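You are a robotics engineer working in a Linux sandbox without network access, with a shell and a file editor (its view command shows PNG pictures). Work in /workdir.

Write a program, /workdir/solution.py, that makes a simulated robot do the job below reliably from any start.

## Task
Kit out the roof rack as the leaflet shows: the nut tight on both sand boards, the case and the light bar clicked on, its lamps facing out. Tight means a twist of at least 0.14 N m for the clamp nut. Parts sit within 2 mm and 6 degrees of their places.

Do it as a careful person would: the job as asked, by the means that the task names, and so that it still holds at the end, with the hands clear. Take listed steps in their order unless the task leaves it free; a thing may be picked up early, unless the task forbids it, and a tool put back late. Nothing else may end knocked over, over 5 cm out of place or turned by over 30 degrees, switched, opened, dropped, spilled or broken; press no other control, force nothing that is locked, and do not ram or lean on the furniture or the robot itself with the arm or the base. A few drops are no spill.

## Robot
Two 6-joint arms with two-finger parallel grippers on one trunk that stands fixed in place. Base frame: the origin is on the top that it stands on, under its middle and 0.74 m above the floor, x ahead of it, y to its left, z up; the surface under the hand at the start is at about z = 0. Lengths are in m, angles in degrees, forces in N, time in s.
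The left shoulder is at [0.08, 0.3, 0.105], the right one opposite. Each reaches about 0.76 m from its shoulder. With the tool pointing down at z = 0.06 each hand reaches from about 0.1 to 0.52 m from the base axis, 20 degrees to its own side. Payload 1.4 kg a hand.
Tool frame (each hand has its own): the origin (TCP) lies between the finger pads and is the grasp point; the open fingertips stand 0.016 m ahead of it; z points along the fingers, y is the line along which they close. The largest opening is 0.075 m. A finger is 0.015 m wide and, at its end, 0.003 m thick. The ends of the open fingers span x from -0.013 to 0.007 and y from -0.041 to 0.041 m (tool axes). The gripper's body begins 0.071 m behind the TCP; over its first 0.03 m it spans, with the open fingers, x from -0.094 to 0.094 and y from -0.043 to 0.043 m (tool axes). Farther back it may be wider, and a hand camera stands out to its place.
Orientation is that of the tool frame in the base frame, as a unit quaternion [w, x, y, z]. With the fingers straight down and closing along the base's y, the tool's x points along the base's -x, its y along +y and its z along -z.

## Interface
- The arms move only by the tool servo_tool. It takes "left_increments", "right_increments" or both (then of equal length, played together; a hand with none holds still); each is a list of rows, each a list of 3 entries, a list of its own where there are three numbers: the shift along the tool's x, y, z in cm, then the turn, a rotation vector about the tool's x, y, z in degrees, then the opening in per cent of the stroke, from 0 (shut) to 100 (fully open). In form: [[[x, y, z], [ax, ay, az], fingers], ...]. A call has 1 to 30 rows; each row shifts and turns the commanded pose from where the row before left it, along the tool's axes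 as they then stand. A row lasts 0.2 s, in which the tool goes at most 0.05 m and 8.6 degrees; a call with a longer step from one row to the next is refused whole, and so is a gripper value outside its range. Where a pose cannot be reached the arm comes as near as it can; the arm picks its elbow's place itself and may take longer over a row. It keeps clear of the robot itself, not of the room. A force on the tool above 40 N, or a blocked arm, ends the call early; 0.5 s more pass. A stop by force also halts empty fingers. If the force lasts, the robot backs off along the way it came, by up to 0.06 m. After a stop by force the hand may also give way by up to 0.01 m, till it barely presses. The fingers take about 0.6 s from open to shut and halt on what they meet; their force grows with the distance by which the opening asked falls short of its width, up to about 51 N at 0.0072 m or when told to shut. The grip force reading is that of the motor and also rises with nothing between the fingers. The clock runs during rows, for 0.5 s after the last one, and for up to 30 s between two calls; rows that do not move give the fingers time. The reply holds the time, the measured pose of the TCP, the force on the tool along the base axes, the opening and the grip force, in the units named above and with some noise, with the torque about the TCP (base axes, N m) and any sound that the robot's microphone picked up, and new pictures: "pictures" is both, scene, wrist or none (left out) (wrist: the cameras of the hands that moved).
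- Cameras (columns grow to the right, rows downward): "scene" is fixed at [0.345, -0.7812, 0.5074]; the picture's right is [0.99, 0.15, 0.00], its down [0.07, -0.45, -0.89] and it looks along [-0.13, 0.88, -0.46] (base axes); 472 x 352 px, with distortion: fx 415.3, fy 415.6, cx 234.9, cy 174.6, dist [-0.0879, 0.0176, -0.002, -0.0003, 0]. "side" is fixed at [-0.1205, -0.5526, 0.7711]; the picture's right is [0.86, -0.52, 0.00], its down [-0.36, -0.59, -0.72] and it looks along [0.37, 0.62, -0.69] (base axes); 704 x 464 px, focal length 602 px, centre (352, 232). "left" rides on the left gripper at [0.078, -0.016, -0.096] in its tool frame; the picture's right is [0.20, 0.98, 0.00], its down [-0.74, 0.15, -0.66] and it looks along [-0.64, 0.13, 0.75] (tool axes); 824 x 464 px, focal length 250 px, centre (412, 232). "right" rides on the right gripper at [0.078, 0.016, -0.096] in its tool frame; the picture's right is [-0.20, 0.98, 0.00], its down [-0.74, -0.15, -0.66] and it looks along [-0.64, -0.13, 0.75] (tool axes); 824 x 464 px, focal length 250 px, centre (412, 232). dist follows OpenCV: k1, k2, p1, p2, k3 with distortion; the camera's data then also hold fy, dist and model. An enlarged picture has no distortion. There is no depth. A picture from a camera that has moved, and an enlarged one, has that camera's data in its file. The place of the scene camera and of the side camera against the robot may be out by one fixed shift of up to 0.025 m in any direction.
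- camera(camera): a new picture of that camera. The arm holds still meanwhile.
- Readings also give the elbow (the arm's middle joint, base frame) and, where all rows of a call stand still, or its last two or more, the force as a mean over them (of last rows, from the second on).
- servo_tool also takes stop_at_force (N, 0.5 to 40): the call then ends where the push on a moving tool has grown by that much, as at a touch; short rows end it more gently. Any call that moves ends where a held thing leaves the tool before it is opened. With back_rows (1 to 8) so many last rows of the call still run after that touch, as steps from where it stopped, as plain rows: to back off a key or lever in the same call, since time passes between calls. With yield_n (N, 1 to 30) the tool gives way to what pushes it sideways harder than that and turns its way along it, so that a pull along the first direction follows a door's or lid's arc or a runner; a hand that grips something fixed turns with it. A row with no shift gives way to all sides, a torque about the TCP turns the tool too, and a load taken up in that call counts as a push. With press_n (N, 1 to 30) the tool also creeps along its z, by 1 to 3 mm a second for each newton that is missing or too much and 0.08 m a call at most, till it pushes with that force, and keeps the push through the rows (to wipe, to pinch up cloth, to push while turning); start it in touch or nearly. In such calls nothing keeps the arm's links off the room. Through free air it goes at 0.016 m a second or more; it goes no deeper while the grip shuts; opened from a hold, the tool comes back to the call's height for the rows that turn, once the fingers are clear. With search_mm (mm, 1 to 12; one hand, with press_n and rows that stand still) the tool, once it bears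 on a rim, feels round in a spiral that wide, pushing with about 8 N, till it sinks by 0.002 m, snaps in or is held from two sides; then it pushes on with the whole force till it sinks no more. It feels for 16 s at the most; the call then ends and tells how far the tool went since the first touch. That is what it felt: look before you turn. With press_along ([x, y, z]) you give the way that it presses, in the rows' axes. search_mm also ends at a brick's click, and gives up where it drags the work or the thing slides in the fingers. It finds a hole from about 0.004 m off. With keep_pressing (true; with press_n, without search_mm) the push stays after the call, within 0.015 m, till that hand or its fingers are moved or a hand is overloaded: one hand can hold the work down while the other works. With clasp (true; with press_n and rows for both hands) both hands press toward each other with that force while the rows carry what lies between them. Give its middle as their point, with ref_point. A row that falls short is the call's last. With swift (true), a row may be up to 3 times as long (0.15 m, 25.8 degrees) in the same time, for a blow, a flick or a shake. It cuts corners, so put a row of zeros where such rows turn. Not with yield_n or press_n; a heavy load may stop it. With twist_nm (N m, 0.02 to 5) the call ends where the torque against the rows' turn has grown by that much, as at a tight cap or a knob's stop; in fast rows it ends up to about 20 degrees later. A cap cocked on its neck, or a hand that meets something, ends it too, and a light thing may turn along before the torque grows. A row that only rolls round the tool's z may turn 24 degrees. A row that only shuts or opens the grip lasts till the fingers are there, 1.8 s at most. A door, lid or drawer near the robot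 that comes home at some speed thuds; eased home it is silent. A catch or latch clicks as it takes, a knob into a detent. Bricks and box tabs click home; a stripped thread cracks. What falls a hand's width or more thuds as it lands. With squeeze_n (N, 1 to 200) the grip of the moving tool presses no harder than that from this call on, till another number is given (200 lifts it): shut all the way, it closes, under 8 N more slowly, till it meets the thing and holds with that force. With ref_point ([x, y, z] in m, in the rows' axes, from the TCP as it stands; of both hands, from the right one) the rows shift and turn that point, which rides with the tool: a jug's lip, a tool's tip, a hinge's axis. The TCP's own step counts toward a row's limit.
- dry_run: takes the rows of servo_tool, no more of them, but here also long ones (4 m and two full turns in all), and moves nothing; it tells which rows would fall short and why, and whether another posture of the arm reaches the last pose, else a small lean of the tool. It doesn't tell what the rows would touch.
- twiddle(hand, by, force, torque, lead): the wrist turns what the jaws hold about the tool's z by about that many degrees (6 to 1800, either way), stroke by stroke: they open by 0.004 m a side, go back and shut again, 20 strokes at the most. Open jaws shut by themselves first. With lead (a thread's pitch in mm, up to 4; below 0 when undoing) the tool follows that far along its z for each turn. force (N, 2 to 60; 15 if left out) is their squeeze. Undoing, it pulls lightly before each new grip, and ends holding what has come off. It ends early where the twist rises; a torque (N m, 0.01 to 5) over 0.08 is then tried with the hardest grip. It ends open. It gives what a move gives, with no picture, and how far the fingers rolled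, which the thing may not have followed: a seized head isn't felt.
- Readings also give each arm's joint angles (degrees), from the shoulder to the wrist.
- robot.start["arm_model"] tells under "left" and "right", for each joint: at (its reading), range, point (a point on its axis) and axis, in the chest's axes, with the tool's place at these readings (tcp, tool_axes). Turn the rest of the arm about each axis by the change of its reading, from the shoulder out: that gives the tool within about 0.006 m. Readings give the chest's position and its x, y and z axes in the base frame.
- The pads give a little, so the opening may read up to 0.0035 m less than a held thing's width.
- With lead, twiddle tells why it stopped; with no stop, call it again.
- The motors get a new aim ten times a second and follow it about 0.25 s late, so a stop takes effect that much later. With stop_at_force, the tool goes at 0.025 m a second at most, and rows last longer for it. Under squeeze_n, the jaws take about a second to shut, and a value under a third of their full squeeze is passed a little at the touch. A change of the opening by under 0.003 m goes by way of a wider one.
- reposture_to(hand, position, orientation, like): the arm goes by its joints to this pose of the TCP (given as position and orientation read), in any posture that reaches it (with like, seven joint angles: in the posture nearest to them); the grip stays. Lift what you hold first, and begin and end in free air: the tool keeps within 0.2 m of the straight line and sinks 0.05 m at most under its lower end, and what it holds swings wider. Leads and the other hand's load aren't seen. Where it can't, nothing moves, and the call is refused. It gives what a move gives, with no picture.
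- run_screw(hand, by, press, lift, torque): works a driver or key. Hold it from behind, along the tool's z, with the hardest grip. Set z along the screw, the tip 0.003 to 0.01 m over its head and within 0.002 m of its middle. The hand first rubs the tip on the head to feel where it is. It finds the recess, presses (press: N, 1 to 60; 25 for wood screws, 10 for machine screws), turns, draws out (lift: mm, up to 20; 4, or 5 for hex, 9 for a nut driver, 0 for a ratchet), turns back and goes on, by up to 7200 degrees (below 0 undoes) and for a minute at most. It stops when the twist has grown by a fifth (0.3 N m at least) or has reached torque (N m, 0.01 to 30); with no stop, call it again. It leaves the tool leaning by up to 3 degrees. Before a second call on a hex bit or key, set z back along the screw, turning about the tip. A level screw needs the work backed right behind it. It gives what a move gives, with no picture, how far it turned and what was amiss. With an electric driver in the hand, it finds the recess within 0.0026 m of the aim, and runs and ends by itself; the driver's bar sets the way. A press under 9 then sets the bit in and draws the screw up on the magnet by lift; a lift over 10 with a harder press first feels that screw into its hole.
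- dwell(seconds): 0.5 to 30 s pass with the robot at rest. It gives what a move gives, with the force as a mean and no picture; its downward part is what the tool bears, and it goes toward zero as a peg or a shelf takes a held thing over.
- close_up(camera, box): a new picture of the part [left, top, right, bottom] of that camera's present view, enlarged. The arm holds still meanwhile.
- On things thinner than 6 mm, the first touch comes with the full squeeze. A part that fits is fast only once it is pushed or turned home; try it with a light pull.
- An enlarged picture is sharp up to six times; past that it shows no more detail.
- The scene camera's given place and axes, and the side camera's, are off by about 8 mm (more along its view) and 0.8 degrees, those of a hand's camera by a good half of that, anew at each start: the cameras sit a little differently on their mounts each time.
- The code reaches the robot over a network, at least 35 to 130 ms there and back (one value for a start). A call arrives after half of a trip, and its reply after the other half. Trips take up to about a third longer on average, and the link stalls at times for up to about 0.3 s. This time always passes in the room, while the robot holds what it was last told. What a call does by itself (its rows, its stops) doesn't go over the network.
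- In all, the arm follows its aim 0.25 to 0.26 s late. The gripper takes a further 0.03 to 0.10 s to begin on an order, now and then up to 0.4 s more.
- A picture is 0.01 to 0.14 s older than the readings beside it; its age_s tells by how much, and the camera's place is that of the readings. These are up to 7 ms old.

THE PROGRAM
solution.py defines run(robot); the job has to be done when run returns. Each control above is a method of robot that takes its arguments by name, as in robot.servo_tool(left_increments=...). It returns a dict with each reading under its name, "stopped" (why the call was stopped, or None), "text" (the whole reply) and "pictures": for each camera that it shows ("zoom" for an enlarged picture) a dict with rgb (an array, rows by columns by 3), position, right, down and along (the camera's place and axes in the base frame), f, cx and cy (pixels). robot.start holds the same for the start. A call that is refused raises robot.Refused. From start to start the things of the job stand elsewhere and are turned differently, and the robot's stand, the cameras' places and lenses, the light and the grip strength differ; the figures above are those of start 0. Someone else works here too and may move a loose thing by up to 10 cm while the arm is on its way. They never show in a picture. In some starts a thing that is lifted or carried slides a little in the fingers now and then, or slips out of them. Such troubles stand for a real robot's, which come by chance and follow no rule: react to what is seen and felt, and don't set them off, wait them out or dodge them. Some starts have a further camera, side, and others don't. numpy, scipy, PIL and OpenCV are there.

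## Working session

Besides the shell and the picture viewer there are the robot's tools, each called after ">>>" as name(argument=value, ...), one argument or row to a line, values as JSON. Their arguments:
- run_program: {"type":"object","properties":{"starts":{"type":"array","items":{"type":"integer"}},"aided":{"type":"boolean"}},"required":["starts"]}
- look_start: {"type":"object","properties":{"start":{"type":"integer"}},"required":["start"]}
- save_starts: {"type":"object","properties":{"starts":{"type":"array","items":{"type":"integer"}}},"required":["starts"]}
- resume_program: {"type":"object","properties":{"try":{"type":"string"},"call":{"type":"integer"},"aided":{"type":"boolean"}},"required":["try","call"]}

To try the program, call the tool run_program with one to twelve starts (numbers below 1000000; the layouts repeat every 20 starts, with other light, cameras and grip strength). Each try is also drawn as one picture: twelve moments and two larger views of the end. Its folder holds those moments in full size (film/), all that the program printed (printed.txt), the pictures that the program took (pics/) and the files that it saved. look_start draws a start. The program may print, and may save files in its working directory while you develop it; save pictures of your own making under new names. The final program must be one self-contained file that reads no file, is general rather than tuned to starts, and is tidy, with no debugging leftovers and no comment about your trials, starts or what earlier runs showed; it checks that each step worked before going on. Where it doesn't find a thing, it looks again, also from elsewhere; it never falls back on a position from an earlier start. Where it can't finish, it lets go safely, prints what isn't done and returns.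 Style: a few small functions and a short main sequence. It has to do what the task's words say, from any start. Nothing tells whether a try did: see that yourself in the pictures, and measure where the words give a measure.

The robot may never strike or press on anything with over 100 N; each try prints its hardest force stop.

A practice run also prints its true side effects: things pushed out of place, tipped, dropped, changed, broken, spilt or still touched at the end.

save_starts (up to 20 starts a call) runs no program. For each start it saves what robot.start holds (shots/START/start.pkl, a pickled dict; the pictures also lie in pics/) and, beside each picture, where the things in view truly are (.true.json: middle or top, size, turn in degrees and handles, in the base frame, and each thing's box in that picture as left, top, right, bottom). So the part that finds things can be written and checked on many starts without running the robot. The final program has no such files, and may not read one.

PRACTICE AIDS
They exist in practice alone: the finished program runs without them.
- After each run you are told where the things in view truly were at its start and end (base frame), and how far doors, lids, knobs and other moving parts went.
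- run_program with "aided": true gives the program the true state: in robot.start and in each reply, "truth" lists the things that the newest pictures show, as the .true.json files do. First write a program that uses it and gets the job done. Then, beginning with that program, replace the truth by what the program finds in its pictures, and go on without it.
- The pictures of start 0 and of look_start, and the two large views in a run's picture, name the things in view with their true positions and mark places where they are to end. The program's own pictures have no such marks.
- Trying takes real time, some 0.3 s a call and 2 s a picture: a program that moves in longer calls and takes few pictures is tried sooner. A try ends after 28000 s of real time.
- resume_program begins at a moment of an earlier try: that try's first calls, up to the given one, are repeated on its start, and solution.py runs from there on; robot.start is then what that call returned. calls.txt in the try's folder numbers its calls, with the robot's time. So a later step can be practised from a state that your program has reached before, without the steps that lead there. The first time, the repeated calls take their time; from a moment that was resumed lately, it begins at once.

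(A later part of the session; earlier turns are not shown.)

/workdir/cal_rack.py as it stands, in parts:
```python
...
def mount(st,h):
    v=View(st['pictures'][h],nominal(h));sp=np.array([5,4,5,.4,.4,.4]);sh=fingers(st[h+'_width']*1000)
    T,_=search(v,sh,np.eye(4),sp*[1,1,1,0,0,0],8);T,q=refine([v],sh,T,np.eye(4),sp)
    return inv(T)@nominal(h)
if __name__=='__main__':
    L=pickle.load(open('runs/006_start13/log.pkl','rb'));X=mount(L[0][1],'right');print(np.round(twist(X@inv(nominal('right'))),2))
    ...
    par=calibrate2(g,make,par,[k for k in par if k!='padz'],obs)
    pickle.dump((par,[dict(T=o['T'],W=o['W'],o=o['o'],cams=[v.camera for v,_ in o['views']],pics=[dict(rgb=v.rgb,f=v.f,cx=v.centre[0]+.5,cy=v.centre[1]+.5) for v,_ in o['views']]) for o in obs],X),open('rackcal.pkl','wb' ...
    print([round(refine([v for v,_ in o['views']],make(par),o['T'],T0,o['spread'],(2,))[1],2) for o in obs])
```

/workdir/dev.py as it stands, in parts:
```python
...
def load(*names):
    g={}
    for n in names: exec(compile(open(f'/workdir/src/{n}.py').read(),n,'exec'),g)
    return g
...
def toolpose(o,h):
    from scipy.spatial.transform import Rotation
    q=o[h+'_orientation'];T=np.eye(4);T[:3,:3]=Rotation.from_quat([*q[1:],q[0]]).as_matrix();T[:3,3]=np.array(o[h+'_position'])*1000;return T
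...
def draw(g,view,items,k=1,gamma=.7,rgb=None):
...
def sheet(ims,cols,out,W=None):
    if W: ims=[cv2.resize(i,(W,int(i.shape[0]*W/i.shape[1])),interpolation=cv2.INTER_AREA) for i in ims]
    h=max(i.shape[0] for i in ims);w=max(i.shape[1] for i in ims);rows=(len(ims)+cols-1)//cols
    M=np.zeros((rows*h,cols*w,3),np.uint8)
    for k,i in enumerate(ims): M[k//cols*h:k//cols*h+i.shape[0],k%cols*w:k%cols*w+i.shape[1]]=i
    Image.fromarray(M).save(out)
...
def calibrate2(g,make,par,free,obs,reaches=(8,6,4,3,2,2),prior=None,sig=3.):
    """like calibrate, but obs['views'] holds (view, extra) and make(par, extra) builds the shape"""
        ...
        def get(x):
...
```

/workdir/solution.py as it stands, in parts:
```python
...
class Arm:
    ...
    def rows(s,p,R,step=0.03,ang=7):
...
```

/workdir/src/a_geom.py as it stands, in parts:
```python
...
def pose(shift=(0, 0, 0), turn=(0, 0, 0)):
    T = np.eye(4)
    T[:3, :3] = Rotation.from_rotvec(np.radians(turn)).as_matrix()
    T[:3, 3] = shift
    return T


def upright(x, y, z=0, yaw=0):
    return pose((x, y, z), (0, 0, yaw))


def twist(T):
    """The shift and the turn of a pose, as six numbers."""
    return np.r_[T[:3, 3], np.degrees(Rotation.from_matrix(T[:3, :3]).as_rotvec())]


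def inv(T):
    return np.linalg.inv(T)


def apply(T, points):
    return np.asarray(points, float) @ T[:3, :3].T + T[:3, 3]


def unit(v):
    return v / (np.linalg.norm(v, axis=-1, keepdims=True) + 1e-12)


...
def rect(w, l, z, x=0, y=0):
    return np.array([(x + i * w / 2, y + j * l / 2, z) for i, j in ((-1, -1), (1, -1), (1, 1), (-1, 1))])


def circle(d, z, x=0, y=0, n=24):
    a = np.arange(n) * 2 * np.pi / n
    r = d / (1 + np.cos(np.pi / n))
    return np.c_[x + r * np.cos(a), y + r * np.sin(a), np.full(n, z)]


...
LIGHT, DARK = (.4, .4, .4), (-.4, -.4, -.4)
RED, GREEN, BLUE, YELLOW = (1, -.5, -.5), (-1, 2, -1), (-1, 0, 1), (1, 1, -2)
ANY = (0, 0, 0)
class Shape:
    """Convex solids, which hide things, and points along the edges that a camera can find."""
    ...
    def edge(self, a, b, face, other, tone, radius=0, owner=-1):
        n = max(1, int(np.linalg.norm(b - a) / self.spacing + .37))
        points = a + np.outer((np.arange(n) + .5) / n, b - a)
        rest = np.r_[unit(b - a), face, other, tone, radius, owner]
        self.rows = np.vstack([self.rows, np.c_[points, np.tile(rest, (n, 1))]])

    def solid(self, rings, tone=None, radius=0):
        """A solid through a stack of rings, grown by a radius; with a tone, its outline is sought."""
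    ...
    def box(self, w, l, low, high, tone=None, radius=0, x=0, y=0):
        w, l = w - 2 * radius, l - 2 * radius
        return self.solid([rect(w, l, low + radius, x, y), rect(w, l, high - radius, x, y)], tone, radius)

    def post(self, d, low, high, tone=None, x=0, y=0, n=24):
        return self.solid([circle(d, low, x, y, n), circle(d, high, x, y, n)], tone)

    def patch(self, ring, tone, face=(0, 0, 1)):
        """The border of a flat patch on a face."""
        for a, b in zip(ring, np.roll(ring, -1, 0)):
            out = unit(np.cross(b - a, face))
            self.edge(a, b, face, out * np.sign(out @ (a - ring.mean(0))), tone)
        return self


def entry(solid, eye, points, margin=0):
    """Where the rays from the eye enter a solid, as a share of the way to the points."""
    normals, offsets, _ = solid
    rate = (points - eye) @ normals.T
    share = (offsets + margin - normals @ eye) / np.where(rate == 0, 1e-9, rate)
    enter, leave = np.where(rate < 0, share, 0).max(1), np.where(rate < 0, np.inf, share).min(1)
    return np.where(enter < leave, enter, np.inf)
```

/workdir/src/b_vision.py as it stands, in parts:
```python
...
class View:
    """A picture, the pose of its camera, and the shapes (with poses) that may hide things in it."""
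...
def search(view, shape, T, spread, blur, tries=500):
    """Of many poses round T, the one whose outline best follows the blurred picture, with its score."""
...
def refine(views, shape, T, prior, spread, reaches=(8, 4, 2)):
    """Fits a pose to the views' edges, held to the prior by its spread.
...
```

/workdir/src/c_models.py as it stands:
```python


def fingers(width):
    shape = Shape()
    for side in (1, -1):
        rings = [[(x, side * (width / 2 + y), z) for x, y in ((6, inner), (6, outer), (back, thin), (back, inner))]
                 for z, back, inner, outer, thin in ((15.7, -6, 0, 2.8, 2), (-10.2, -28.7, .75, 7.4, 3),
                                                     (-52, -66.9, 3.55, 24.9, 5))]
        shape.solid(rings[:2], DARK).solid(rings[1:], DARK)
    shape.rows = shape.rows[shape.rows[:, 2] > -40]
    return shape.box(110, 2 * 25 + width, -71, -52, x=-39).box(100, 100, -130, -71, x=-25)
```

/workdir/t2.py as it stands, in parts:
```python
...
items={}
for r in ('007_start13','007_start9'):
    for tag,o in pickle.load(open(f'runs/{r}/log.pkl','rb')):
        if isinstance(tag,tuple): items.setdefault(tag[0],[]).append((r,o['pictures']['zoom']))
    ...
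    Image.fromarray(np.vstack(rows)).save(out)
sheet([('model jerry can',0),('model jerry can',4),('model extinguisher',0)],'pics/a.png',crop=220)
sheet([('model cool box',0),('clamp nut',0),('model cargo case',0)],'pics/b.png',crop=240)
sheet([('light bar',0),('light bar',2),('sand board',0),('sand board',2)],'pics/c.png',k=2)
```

View /workdir/pics/a.png

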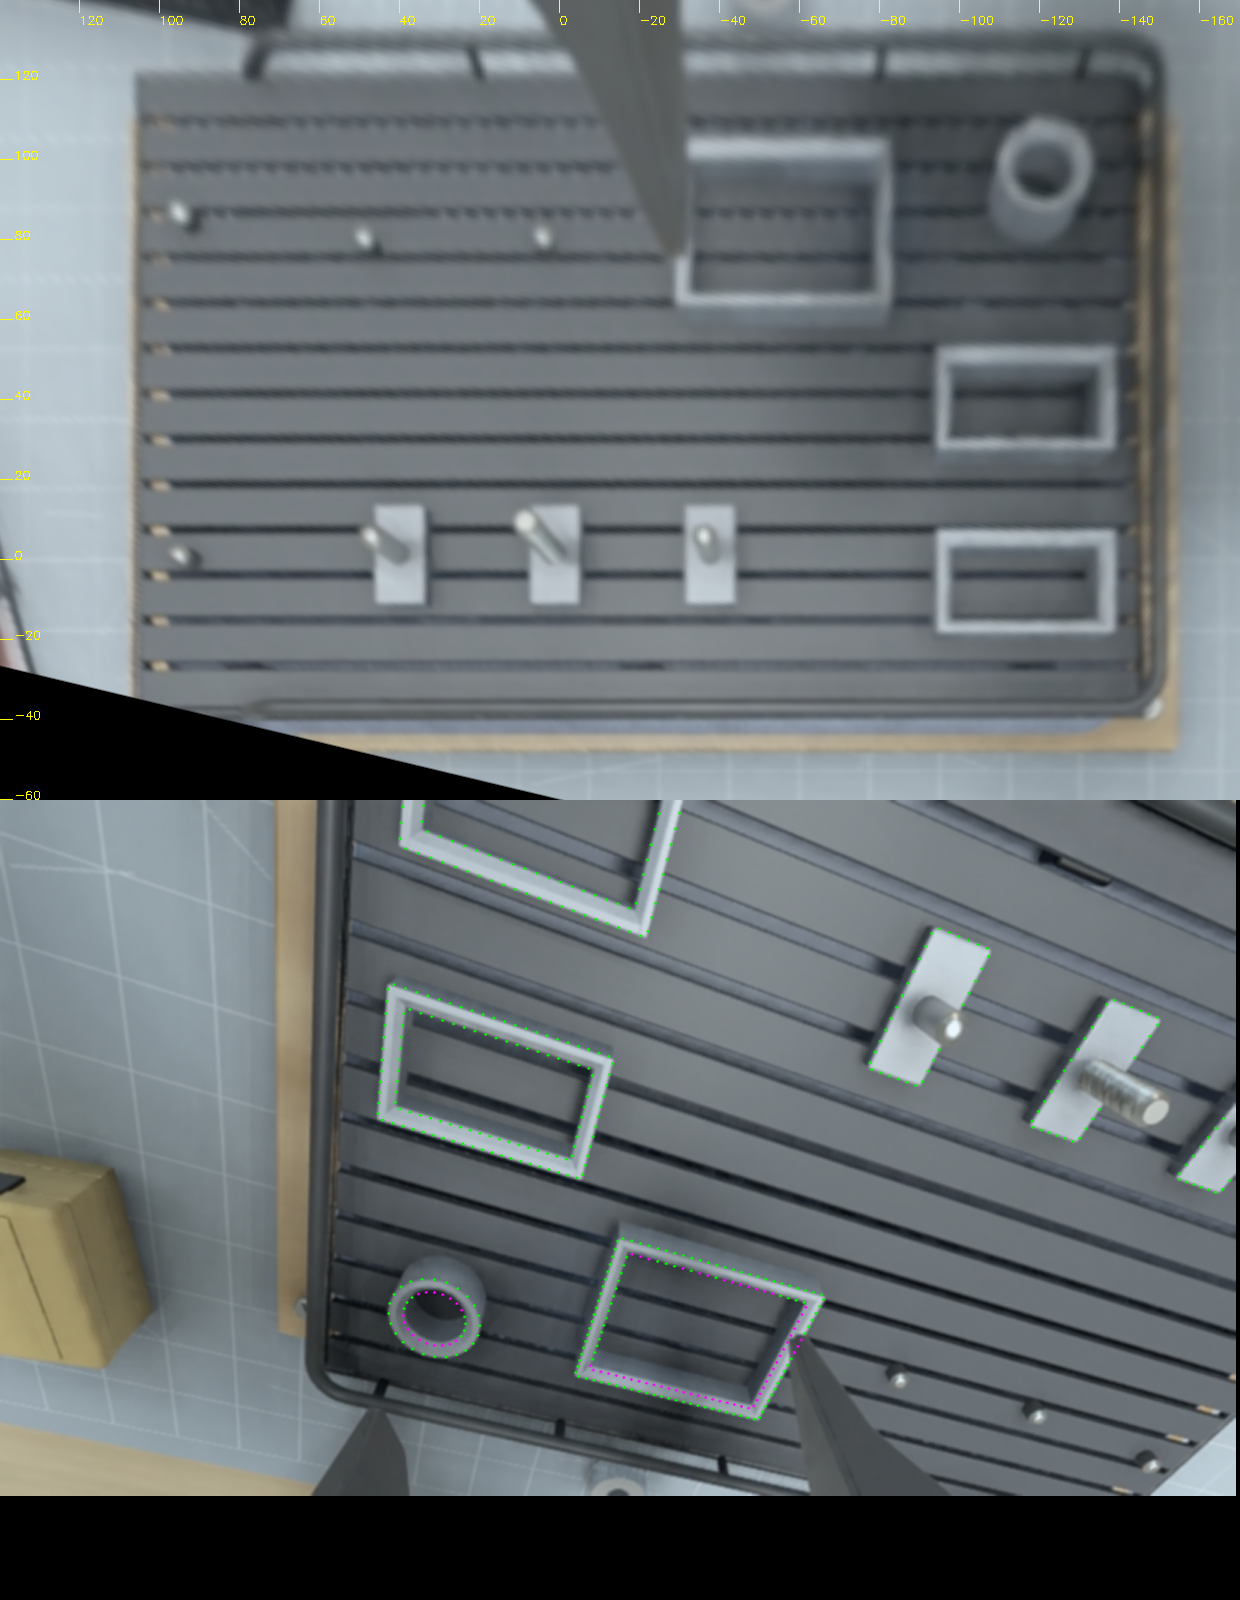

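```bash
cd /workdir; cat > cal_rack2.py <<'E'
from cal_rack import *
par,obs,X=pickle.load(open('rackcal.pkl','rb'))
def make2(p,x=None):
    s=Shape(2)
    for k in 'ABC':
        k2='A' if k=='B' else k;w,l=p[k2+'w'],p[k2+'l'];x,y,z=p[k+'x'],p[k+'y'],p[k2+'z']
        s.patch(rect(w,l,z,x,y),LIGHT).patch(rect(w-2*p[k2+'t'],l-2*p[k2+'t'],z-p['ch'],x,y),DARK).box(w,l,p['dz'],z-2,x=x,y=y)
    s.patch(circle(p['ringd'],p['ringz'],p['ringx'],p['ringy']),LIGHT).patch(circle(p['ringi'],p['ringz']-p['ch'],p['ringx'],p['ringy']),DARK).post(21.5,30,38,x=90,y=-118,n=8)
    for y in(-38,0,38):
        s.patch(rect(p['padw'],p['padl'],p['padz'],0,y),LIGHT).post(7,p['padz'],56 if y==0 else 48,y=y,n=8).box(25,13,30,33.9,y=y)
    s.spacing=6
    for k in range(-6,7):
        for sg in(1,-1):
            x=p['dx']+k*p['pitch']+sg*p['gap']/2
            s.edge(np.array([x,-135,p['dz']]),np.array([x,95,p['dz']]),(0,0,1),(sg,0,0),DARK)
    s.spacing=3
    s.box(p['dw'],p['dl'],p['dlow'],p['dz']-.01,DARK,x=p['dx'],y=p['dy'])
    s.box(p['pw'],p['pl'],p['plow'],p['ptop'],YELLOW,x=p['px'],y=p['py'])
    s.box(150,240,8,26,x=42,y=-20)
    s.spacing=1
    for i in '1234': s.patch(circle(p['pegd'],p['pegz'],p['x'+i],p['y'+i],12),LIGHT)
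    s.patch(circle(p['studd'],p['studz'],p['sx'],p['sy'],12),LIGHT)
    for y in(-38,38): s.patch(circle(p['pind'],p['pinz'],0,y,12),LIGHT)
    return s
par.update(ch=1,dz=30,dx=42,dy=-20,dw=160,dl=250,dlow=26,pitch=11.43,gap=2,pw=184,pl=280,plow=0,ptop=6,px=42,py=-22,pegd=3.5,pegz=34.4,x1=78,y1=2,x2=78,y2=46,x3=84,y3=92,x4=0,y4=92,studd=5,studz=56.7,sx=0,sy=0,pind=3.5,pinz=48.5)
O=[dict(views=[(View(p,c,[(fingers(75),o['W'])] if o['W'] is not None else []),0) for p,c in zip(o['pics'],o['cams'])],T=o['T'],prior=o['T'],spread=np.array([6,6,6,2,2,2])) for o in obs]
from scipy.optimize import minimize
par=calibrate2(g,make2,par,[k for k in par if k not in('padz',)],O,reaches=(8,8,6,6,4,3,2,2),sig=4)
pickle.dump((par,[o['T'] for o in O]),open('rackcal2.pkl','wb'))
sheet([draw(g,O[i]['views'][j][0],[(make2(par),O[i]['T'])]) for i,j in((1,0),(3,1),(6,1),(18,1))],2,'pics/a.png')
E
time python3 cal_rack2.py
```

```text
rms 0.484 Ax=-8.08(0.03) Ay=-113.89(0.06) Aw=24.15(0.03) Al=42.15(0.04) At=3.08(0.02) Az=39.50(0.06) Bx=35.89(0.04) By=-113.98(0.06) Cx=77.81(0.05) Cy=-56.01(0.03) Cw=39.19(0.04) Cl=51.12(0.04) Ct=3.09(0.02) Cz=39.73(0.07) padw=23.75(0.03) padl=11.88(0.02) ringx=89.61(0.11) ringy=-117.92(0.08) ringz=41.95(0.14) ringd=21.43(0.08) ringi=14.63(0.08) ch=1.61(0.03) dz=29.38(0.06) dx=41.92(0.04) dy=-19.48(0.04) dw=162.10(0.10) dl=252.67(0.13) dlow=23.75(0.16) pitch=11.38(0.01) gap=2.44(0.01) pw=176.23(0.38) pl=284.96(0.23) plow=0.96(0.18) ptop=7.23(0.25) px=42.36(0.18) py=-21.89(0.09) pegd=3.22(0.07) pegz=33.79(0.12) x1=77.68(0.10) y1=2.75(0.08) x2=77.76(0.12) y2=47.09(0.11) x3=83.87(0.14) y3=91.69(0.13) x4=0.00(0.10) y4=91.57(0.11) studd=4.13(0.06) studz=57.13(0.12) sx=0.06(0.06) sy=0.10(0.04) pind=2.63(0.05) pinz=48.06(0.08)
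real	0m41.206s
user	0m50.220s
sys	0m1.123s
```

View /workdir/pics/a.png

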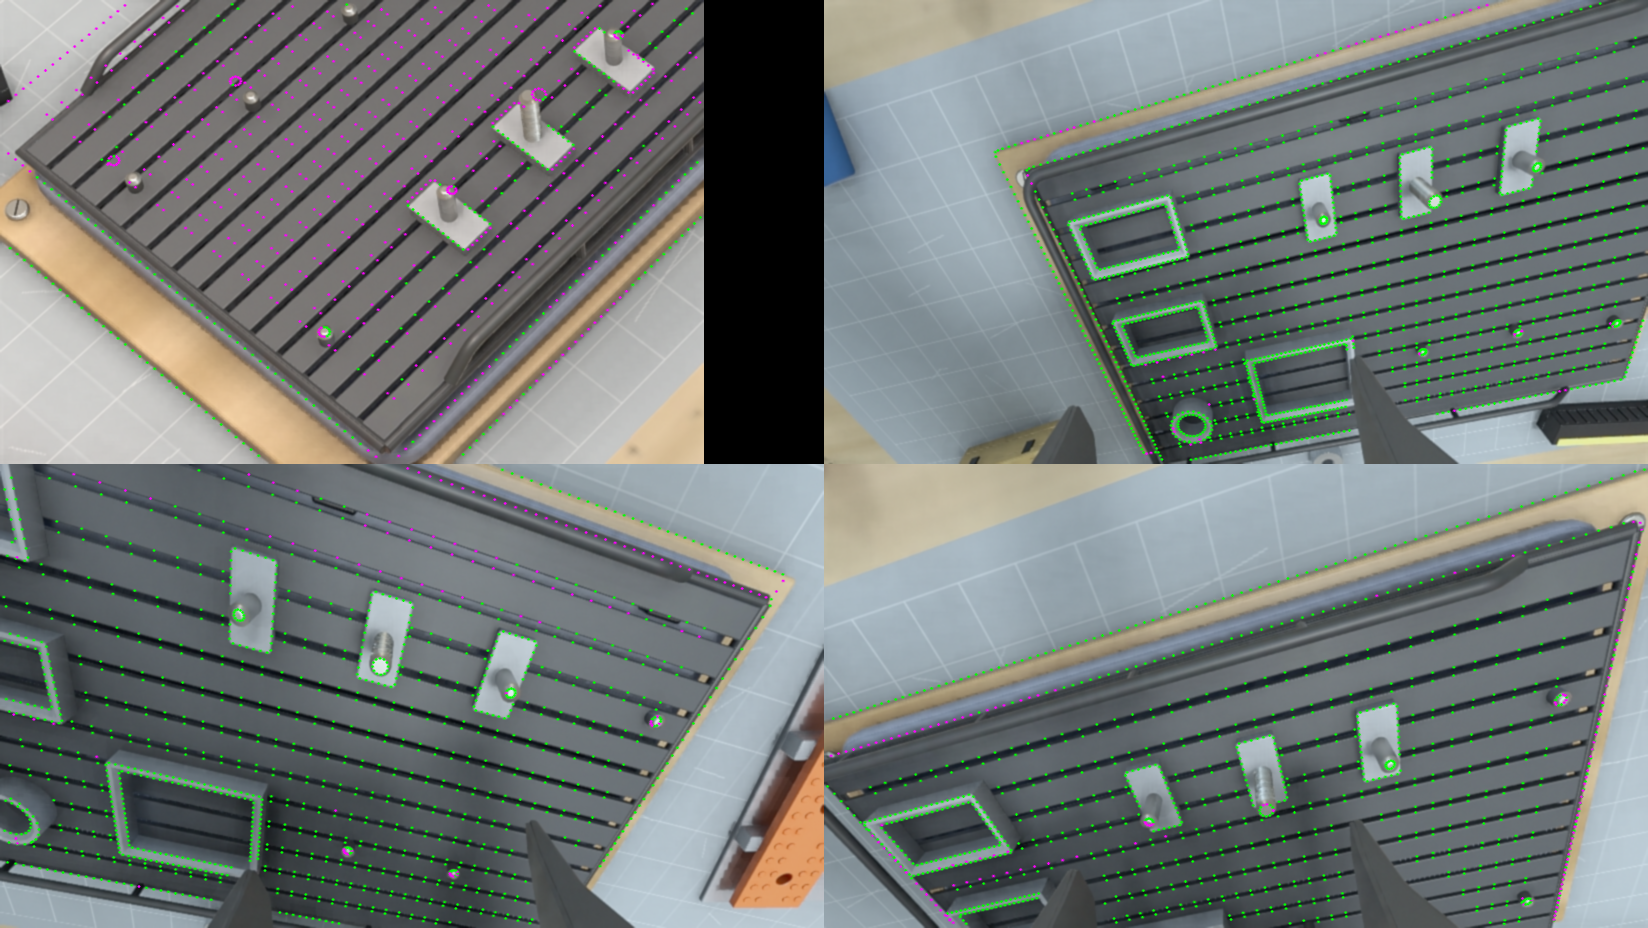

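```bash
cd /workdir
python3 - <<'E'
import re
s=open('/workdir/src/a_geom.py').read()
s=s.replace('''

def entry(''','''
    def hoop(self, d, z, way, tone):
        """The upper (way 1) or lower (way -1) border of a band round a post."""
        ring = circle(d, z)
        for a, b in zip(ring, np.roll(ring, -1, 0)):
            self.edge(a, b, unit((a + b) * (1, 1, 0)), (0, 0, way), tone)
        return self


def entry(''')
open('/workdir/src/a_geom.py','w').write(s)
E
cat > cal_parts.py <<'E'
from cal_rack import *
import sys
def can(p,x=None,tone=RED):
    r=p['r'];a=p['l']/2-r;h=p['h']-r
    prof=[(-a,r),(a,r),(a,p['sz']),(p['sx'],h),(-a,h)]
    s=Shape(1.5).solid([[(x,y,z) for x,z in prof] for y in(-p['w']/2+r,p['w']/2-r)],tone,r)
    s.box(p['hl'],p['hw'],p['h']-1,47.5,x=p['hx'])
    M=pose((p['cx'],0,p['cz']),(0,p['ca'],0))
    return s.solid([apply(M,circle(p['cd'],z,n=16)) for z in(-p['ch'],0)],DARK)
def cool(p,x=None):
    s=Shape(1.5).box(p['l'],p['w'],0,p['h'],BLUE,p['r']).box(p['L'],p['W'],p['z'],p['H'],LIGHT,p['R'])
    for x in(-1,1): s.box(p['kw'],p['kt'],p['k0'],p['k1'],DARK,x=x*p['kx'],y=-p['ky'])
    return s
def case(p,x=None):
    s=Shape(2).box(p['l'],p['w'],0,p['z'],YELLOW,p['r']).box(p['L'],p['W'],p['z'],p['H'],YELLOW,p['R'])
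    for x in(-1,1):
        for y in(-1,1): s.box(p['kw'],p['kt'],p['k0'],p['k1'],DARK,x=x*p['kx'],y=y*p['ky'])
    return s
def ext(p,x=None):
    s=Shape(1.5).solid([circle(p['d0'],0),circle(p['d'],p['z0']),circle(p['d'],p['z1']),circle(p['d2'],p['z2']),circle(p['d3'],p['z3'])],RED)
    s.rows=s.rows[(s.rows[:,2]<10.3)|(s.rows[:,2]>22.3)]
    s.hoop(p['d'],p['b0'],1,RED).hoop(p['d'],p['b1'],-1,RED).post(6,35,41,n=8)
    return s.box(p['hl'],p['hw'],p['h0'],p['h1'],DARK,x=p['hx'])
def nut(p,x=None):
    return Shape(1.5).solid([circle(p['d'],p['z0']),circle(p['d'],p['z1'])],ANY).patch(circle(p['t'],12),ANY).patch(circle(p['i'],12,n=16),ANY)
def board(p,x=None):
    s=Shape(2).box(p['l'],p['w'],0,p['h'],RED,p['r'])
    for x in(-38,0,38): s.patch(circle(p['d'],p['h'],x,0,12),tuple(-np.array(RED)*0+DARK))
    return s
def bar(p,x=None):
    s=Shape(2).box(p['l'],p['w'],0,p['h'],DARK,p['r'],y=p['y'])
    return s.patch(rect(p['sl'],p['sw'],p['h'],0,p['sy']),YELLOW)
SPEC={'model jerry can':(can,dict(l=34,w=16,h=40,r=1.6,sz=32,sx=6,hl=22,hw=15,hx=-5,cx=14,cz=42,ca=35,cd=7.5,ch=5),['hl','hw','hx'],0),
 'model cool box':(cool,dict(l=43,w=31,h=27,r=1.8,L=45,W=33,z=26,H=32,R=1.8,kw=6,kt=1.4,k0=20,k1=28,kx=12,ky=16.3),['h'],0),
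 'model cargo case':(case,dict(l=71,w=44,z=22,r=.8,L=72,W=45,H=29.5,R=1.5,kw=6,kt=1.4,k0=17,k1=26,kx=21,ky=22.6),['z'],0),
 'model extinguisher':(ext,dict(d0=13,d=14,z0=.7,z1=30,d2=12,z2=34,d3=6,z3=36.5,b0=11,b1=22,hl=10,hw=2.4,h0=42,h1=44,hx=3),['z0','z2','z3'],0),
 'clamp nut':(nut,dict(d=19.6,z0=.8,z1=11,t=18.4,i=8.5),[],0),
 'sand board':(board,dict(l=112,w=32,h=6,r=.5,d=7.2),['h'],0),
 'light bar':(bar,dict(l=128,w=14,h=21,r=.6,y=-1,sl=124,sw=5,sy=3.5),['y'],90)}
if __name__=='__main__':
  ims=[]
  for name,(mk,par,fixed,dy) in SPEC.items():
    obs=[];sh=mk(par)
    for r in('007_start13','007_start9'):
        L=pickle.load(open(f'runs/{r}/log.pkl','rb'));X={h:mount(L[0][1],h) for h in('left','right')}
        for i,(t,o) in enumerate(L):
            if not isinstance(t,tuple) or t[0]!=name: continue
            h=t[1];W=toolpose(L[i-1][1],h);v=View(o['pictures']['zoom'],W@X[h],[(fingers(75),W)]);c=np.array(t[2]['centre'])*1000
            sp=np.array([8,8,3,.8,.8,1.5]);best=[]
            for fl in(0,180):
                T0=upright(c[0],c[1],t[2]['foot_top_z'][0]*1000,t[2]['yaw']+dy+fl)
                T,s=search(v,sh,T0,sp*[1,1,1,0,0,1],10,2000);T,q=refine([v],sh,T,T0,sp,(12,8,4));best.append((q+s,fl,T,T0))
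            q,fl,T,T0=max(best,key=lambda b:b[0]);obs.append(dict(views=[(v,0)],T=T,prior=T0,spread=sp,fl=fl))
    pr={'model jerry can':{'l':(34,.3)},'model cool box':{'L':(45,.2)},'model cargo case':{'L':(72,.2)},'model extinguisher':{'d':(14,.1)},'clamp nut':{'d':(19.7,.2)},'light bar':{'l':(128,.2)}}.get(name)
    print(name,[o['fl'] for o in obs]);par=calibrate2(g,mk,par,[k for k in par if k not in fixed],obs,reaches=(4,4,3,2,2,1.5,1.5),sig=2,prior=pr)
    print('   ',[float(round(refine([o['views'][0][0]],mk(par),o['T'],o['prior'],o['spread'],(2,))[1],2)) for o in obs],'dz',[float(round(twist(inv(o['prior'])@o['T'])[2],1)) for o in obs])
    for o in (obs[0],obs[2]):
        v=o['views'][0][0];im=draw(g,v,[(mk(par),o['T'])]);ims.append(im[:,182:642])
  sheet(ims,4,'pics/a.png')
E
time python3 cal_parts.py
```

```text
model jerry can [180, 180, 180, 0, 180, 180, 180, 180]
rms 0.306 l=34.34(0.18) w=16.55(0.19) h=40.10(0.43) r=1.38(0.31) sz=33.29(0.33) sx=7.15(0.54) cx=14.86(0.12) cz=40.93(0.33) ca=32.99(1.33) cd=6.76(0.08) ch=4.67(0.72)
    [0.96, 0.9, 0.98, 0.64, 0.95, 0.99, 1.0, 0.94] dz [2.5, 2.9, 3.2, 0.3, -0.5, 0.3, -0.8, -1.3]
model cool box [0, 180, 180, 0]
rms 0.261 l=42.63(0.39) w=30.87(0.29) r=0.62(0.54) L=44.98(0.17) W=33.02(0.13) z=25.40(0.47) H=32.20(0.40) R=2.19(0.53) kw=6.00(2.00) kt=1.40(2.00) k0=20.00(2.00) k1=28.00(2.00) kx=12.00(2.00) ky=16.30(2.00)
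    [0.91, 0.94, 0.84, 0.84] dz [-0.6, 0.3, -0.4, -1.3]
model cargo case [180, 0, 180, 0, 180, 0, 180, 180]
rms 0.206 l=70.46(0.34) w=44.37(0.29) r=1.32(0.51) L=71.82(0.18) W=45.71(0.15) H=30.25(0.36) R=2.31(0.53) kw=5.66(0.18) kt=1.49(1.79) k0=16.62(0.32) k1=27.34(0.80) kx=20.03(0.10) ky=22.77(0.90)
    [0.96, 0.88, 1.0, 0.97, 0.98, 1.0, 0.87, 1.0] dz [-2.0, -2.4, -1.4, -0.2, -1.5, -1.8, -2.5, -3.2]
model extinguisher [0, 0, 0, 0]
rms 0.316 d0=13.00(2.00) d=13.90(0.08) z1=30.26(0.49) d2=12.03(0.29) d3=6.00(2.00) b0=14.04(0.20) b1=25.66(0.29) hl=9.67(0.17) hw=2.17(0.18) h0=42.93(0.47) h1=44.31(0.42) hx=1.96(0.09)
    [0.94, 0.95, 0.96, 0.94] dz [-0.6, -0.4, -0.8, -2.0]
clamp nut [180, 180, 180, 0, 0, 180, 0, 0]
rms 0.621 d=19.55(0.11) z0=0.61(0.14) z1=11.24(0.09) t=18.79(0.11) i=8.67(0.06)
    [0.85, 0.8, 0.85, 0.78, 0.79, 0.67, 0.83, 0.74] dz [-1.7, 1.1, -0.3, 0.5, -1.0, -1.1, 0.8, -1.5]
sand board [180, 0, 180, 0, 0, 180, 180, 180]
rms 0.186 l=111.89(0.21) w=31.69(0.18) r=0.49(0.27) d=6.89(0.07)
    [0.97, 0.99, 1.0, 1.0, 1.0, 0.97, 0.99, 1.0] dz [-0.3, 0.6, -0.5, -2.3, -0.7, -1.5, -1.7, -0.6]
light bar [0, 0, 0, 180, 0, 0, 0, 0]
rms 0.14 l=127.98(0.19) w=14.98(0.32) h=21.56(0.30) r=-0.12(0.50) sl=123.95(0.48) sw=5.35(0.04) sy=4.62(0.08)
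    [0.59, 0.74, 0.76, 0.45, 0.98, 0.89, 0.63, 0.77] dz [-2.0, 2.0, -1.5, 1.1, -1.1, 0.2, 0.5, -1.4]
real	0m51.660s
user	0m49.243s
sys	0m1.281s
```

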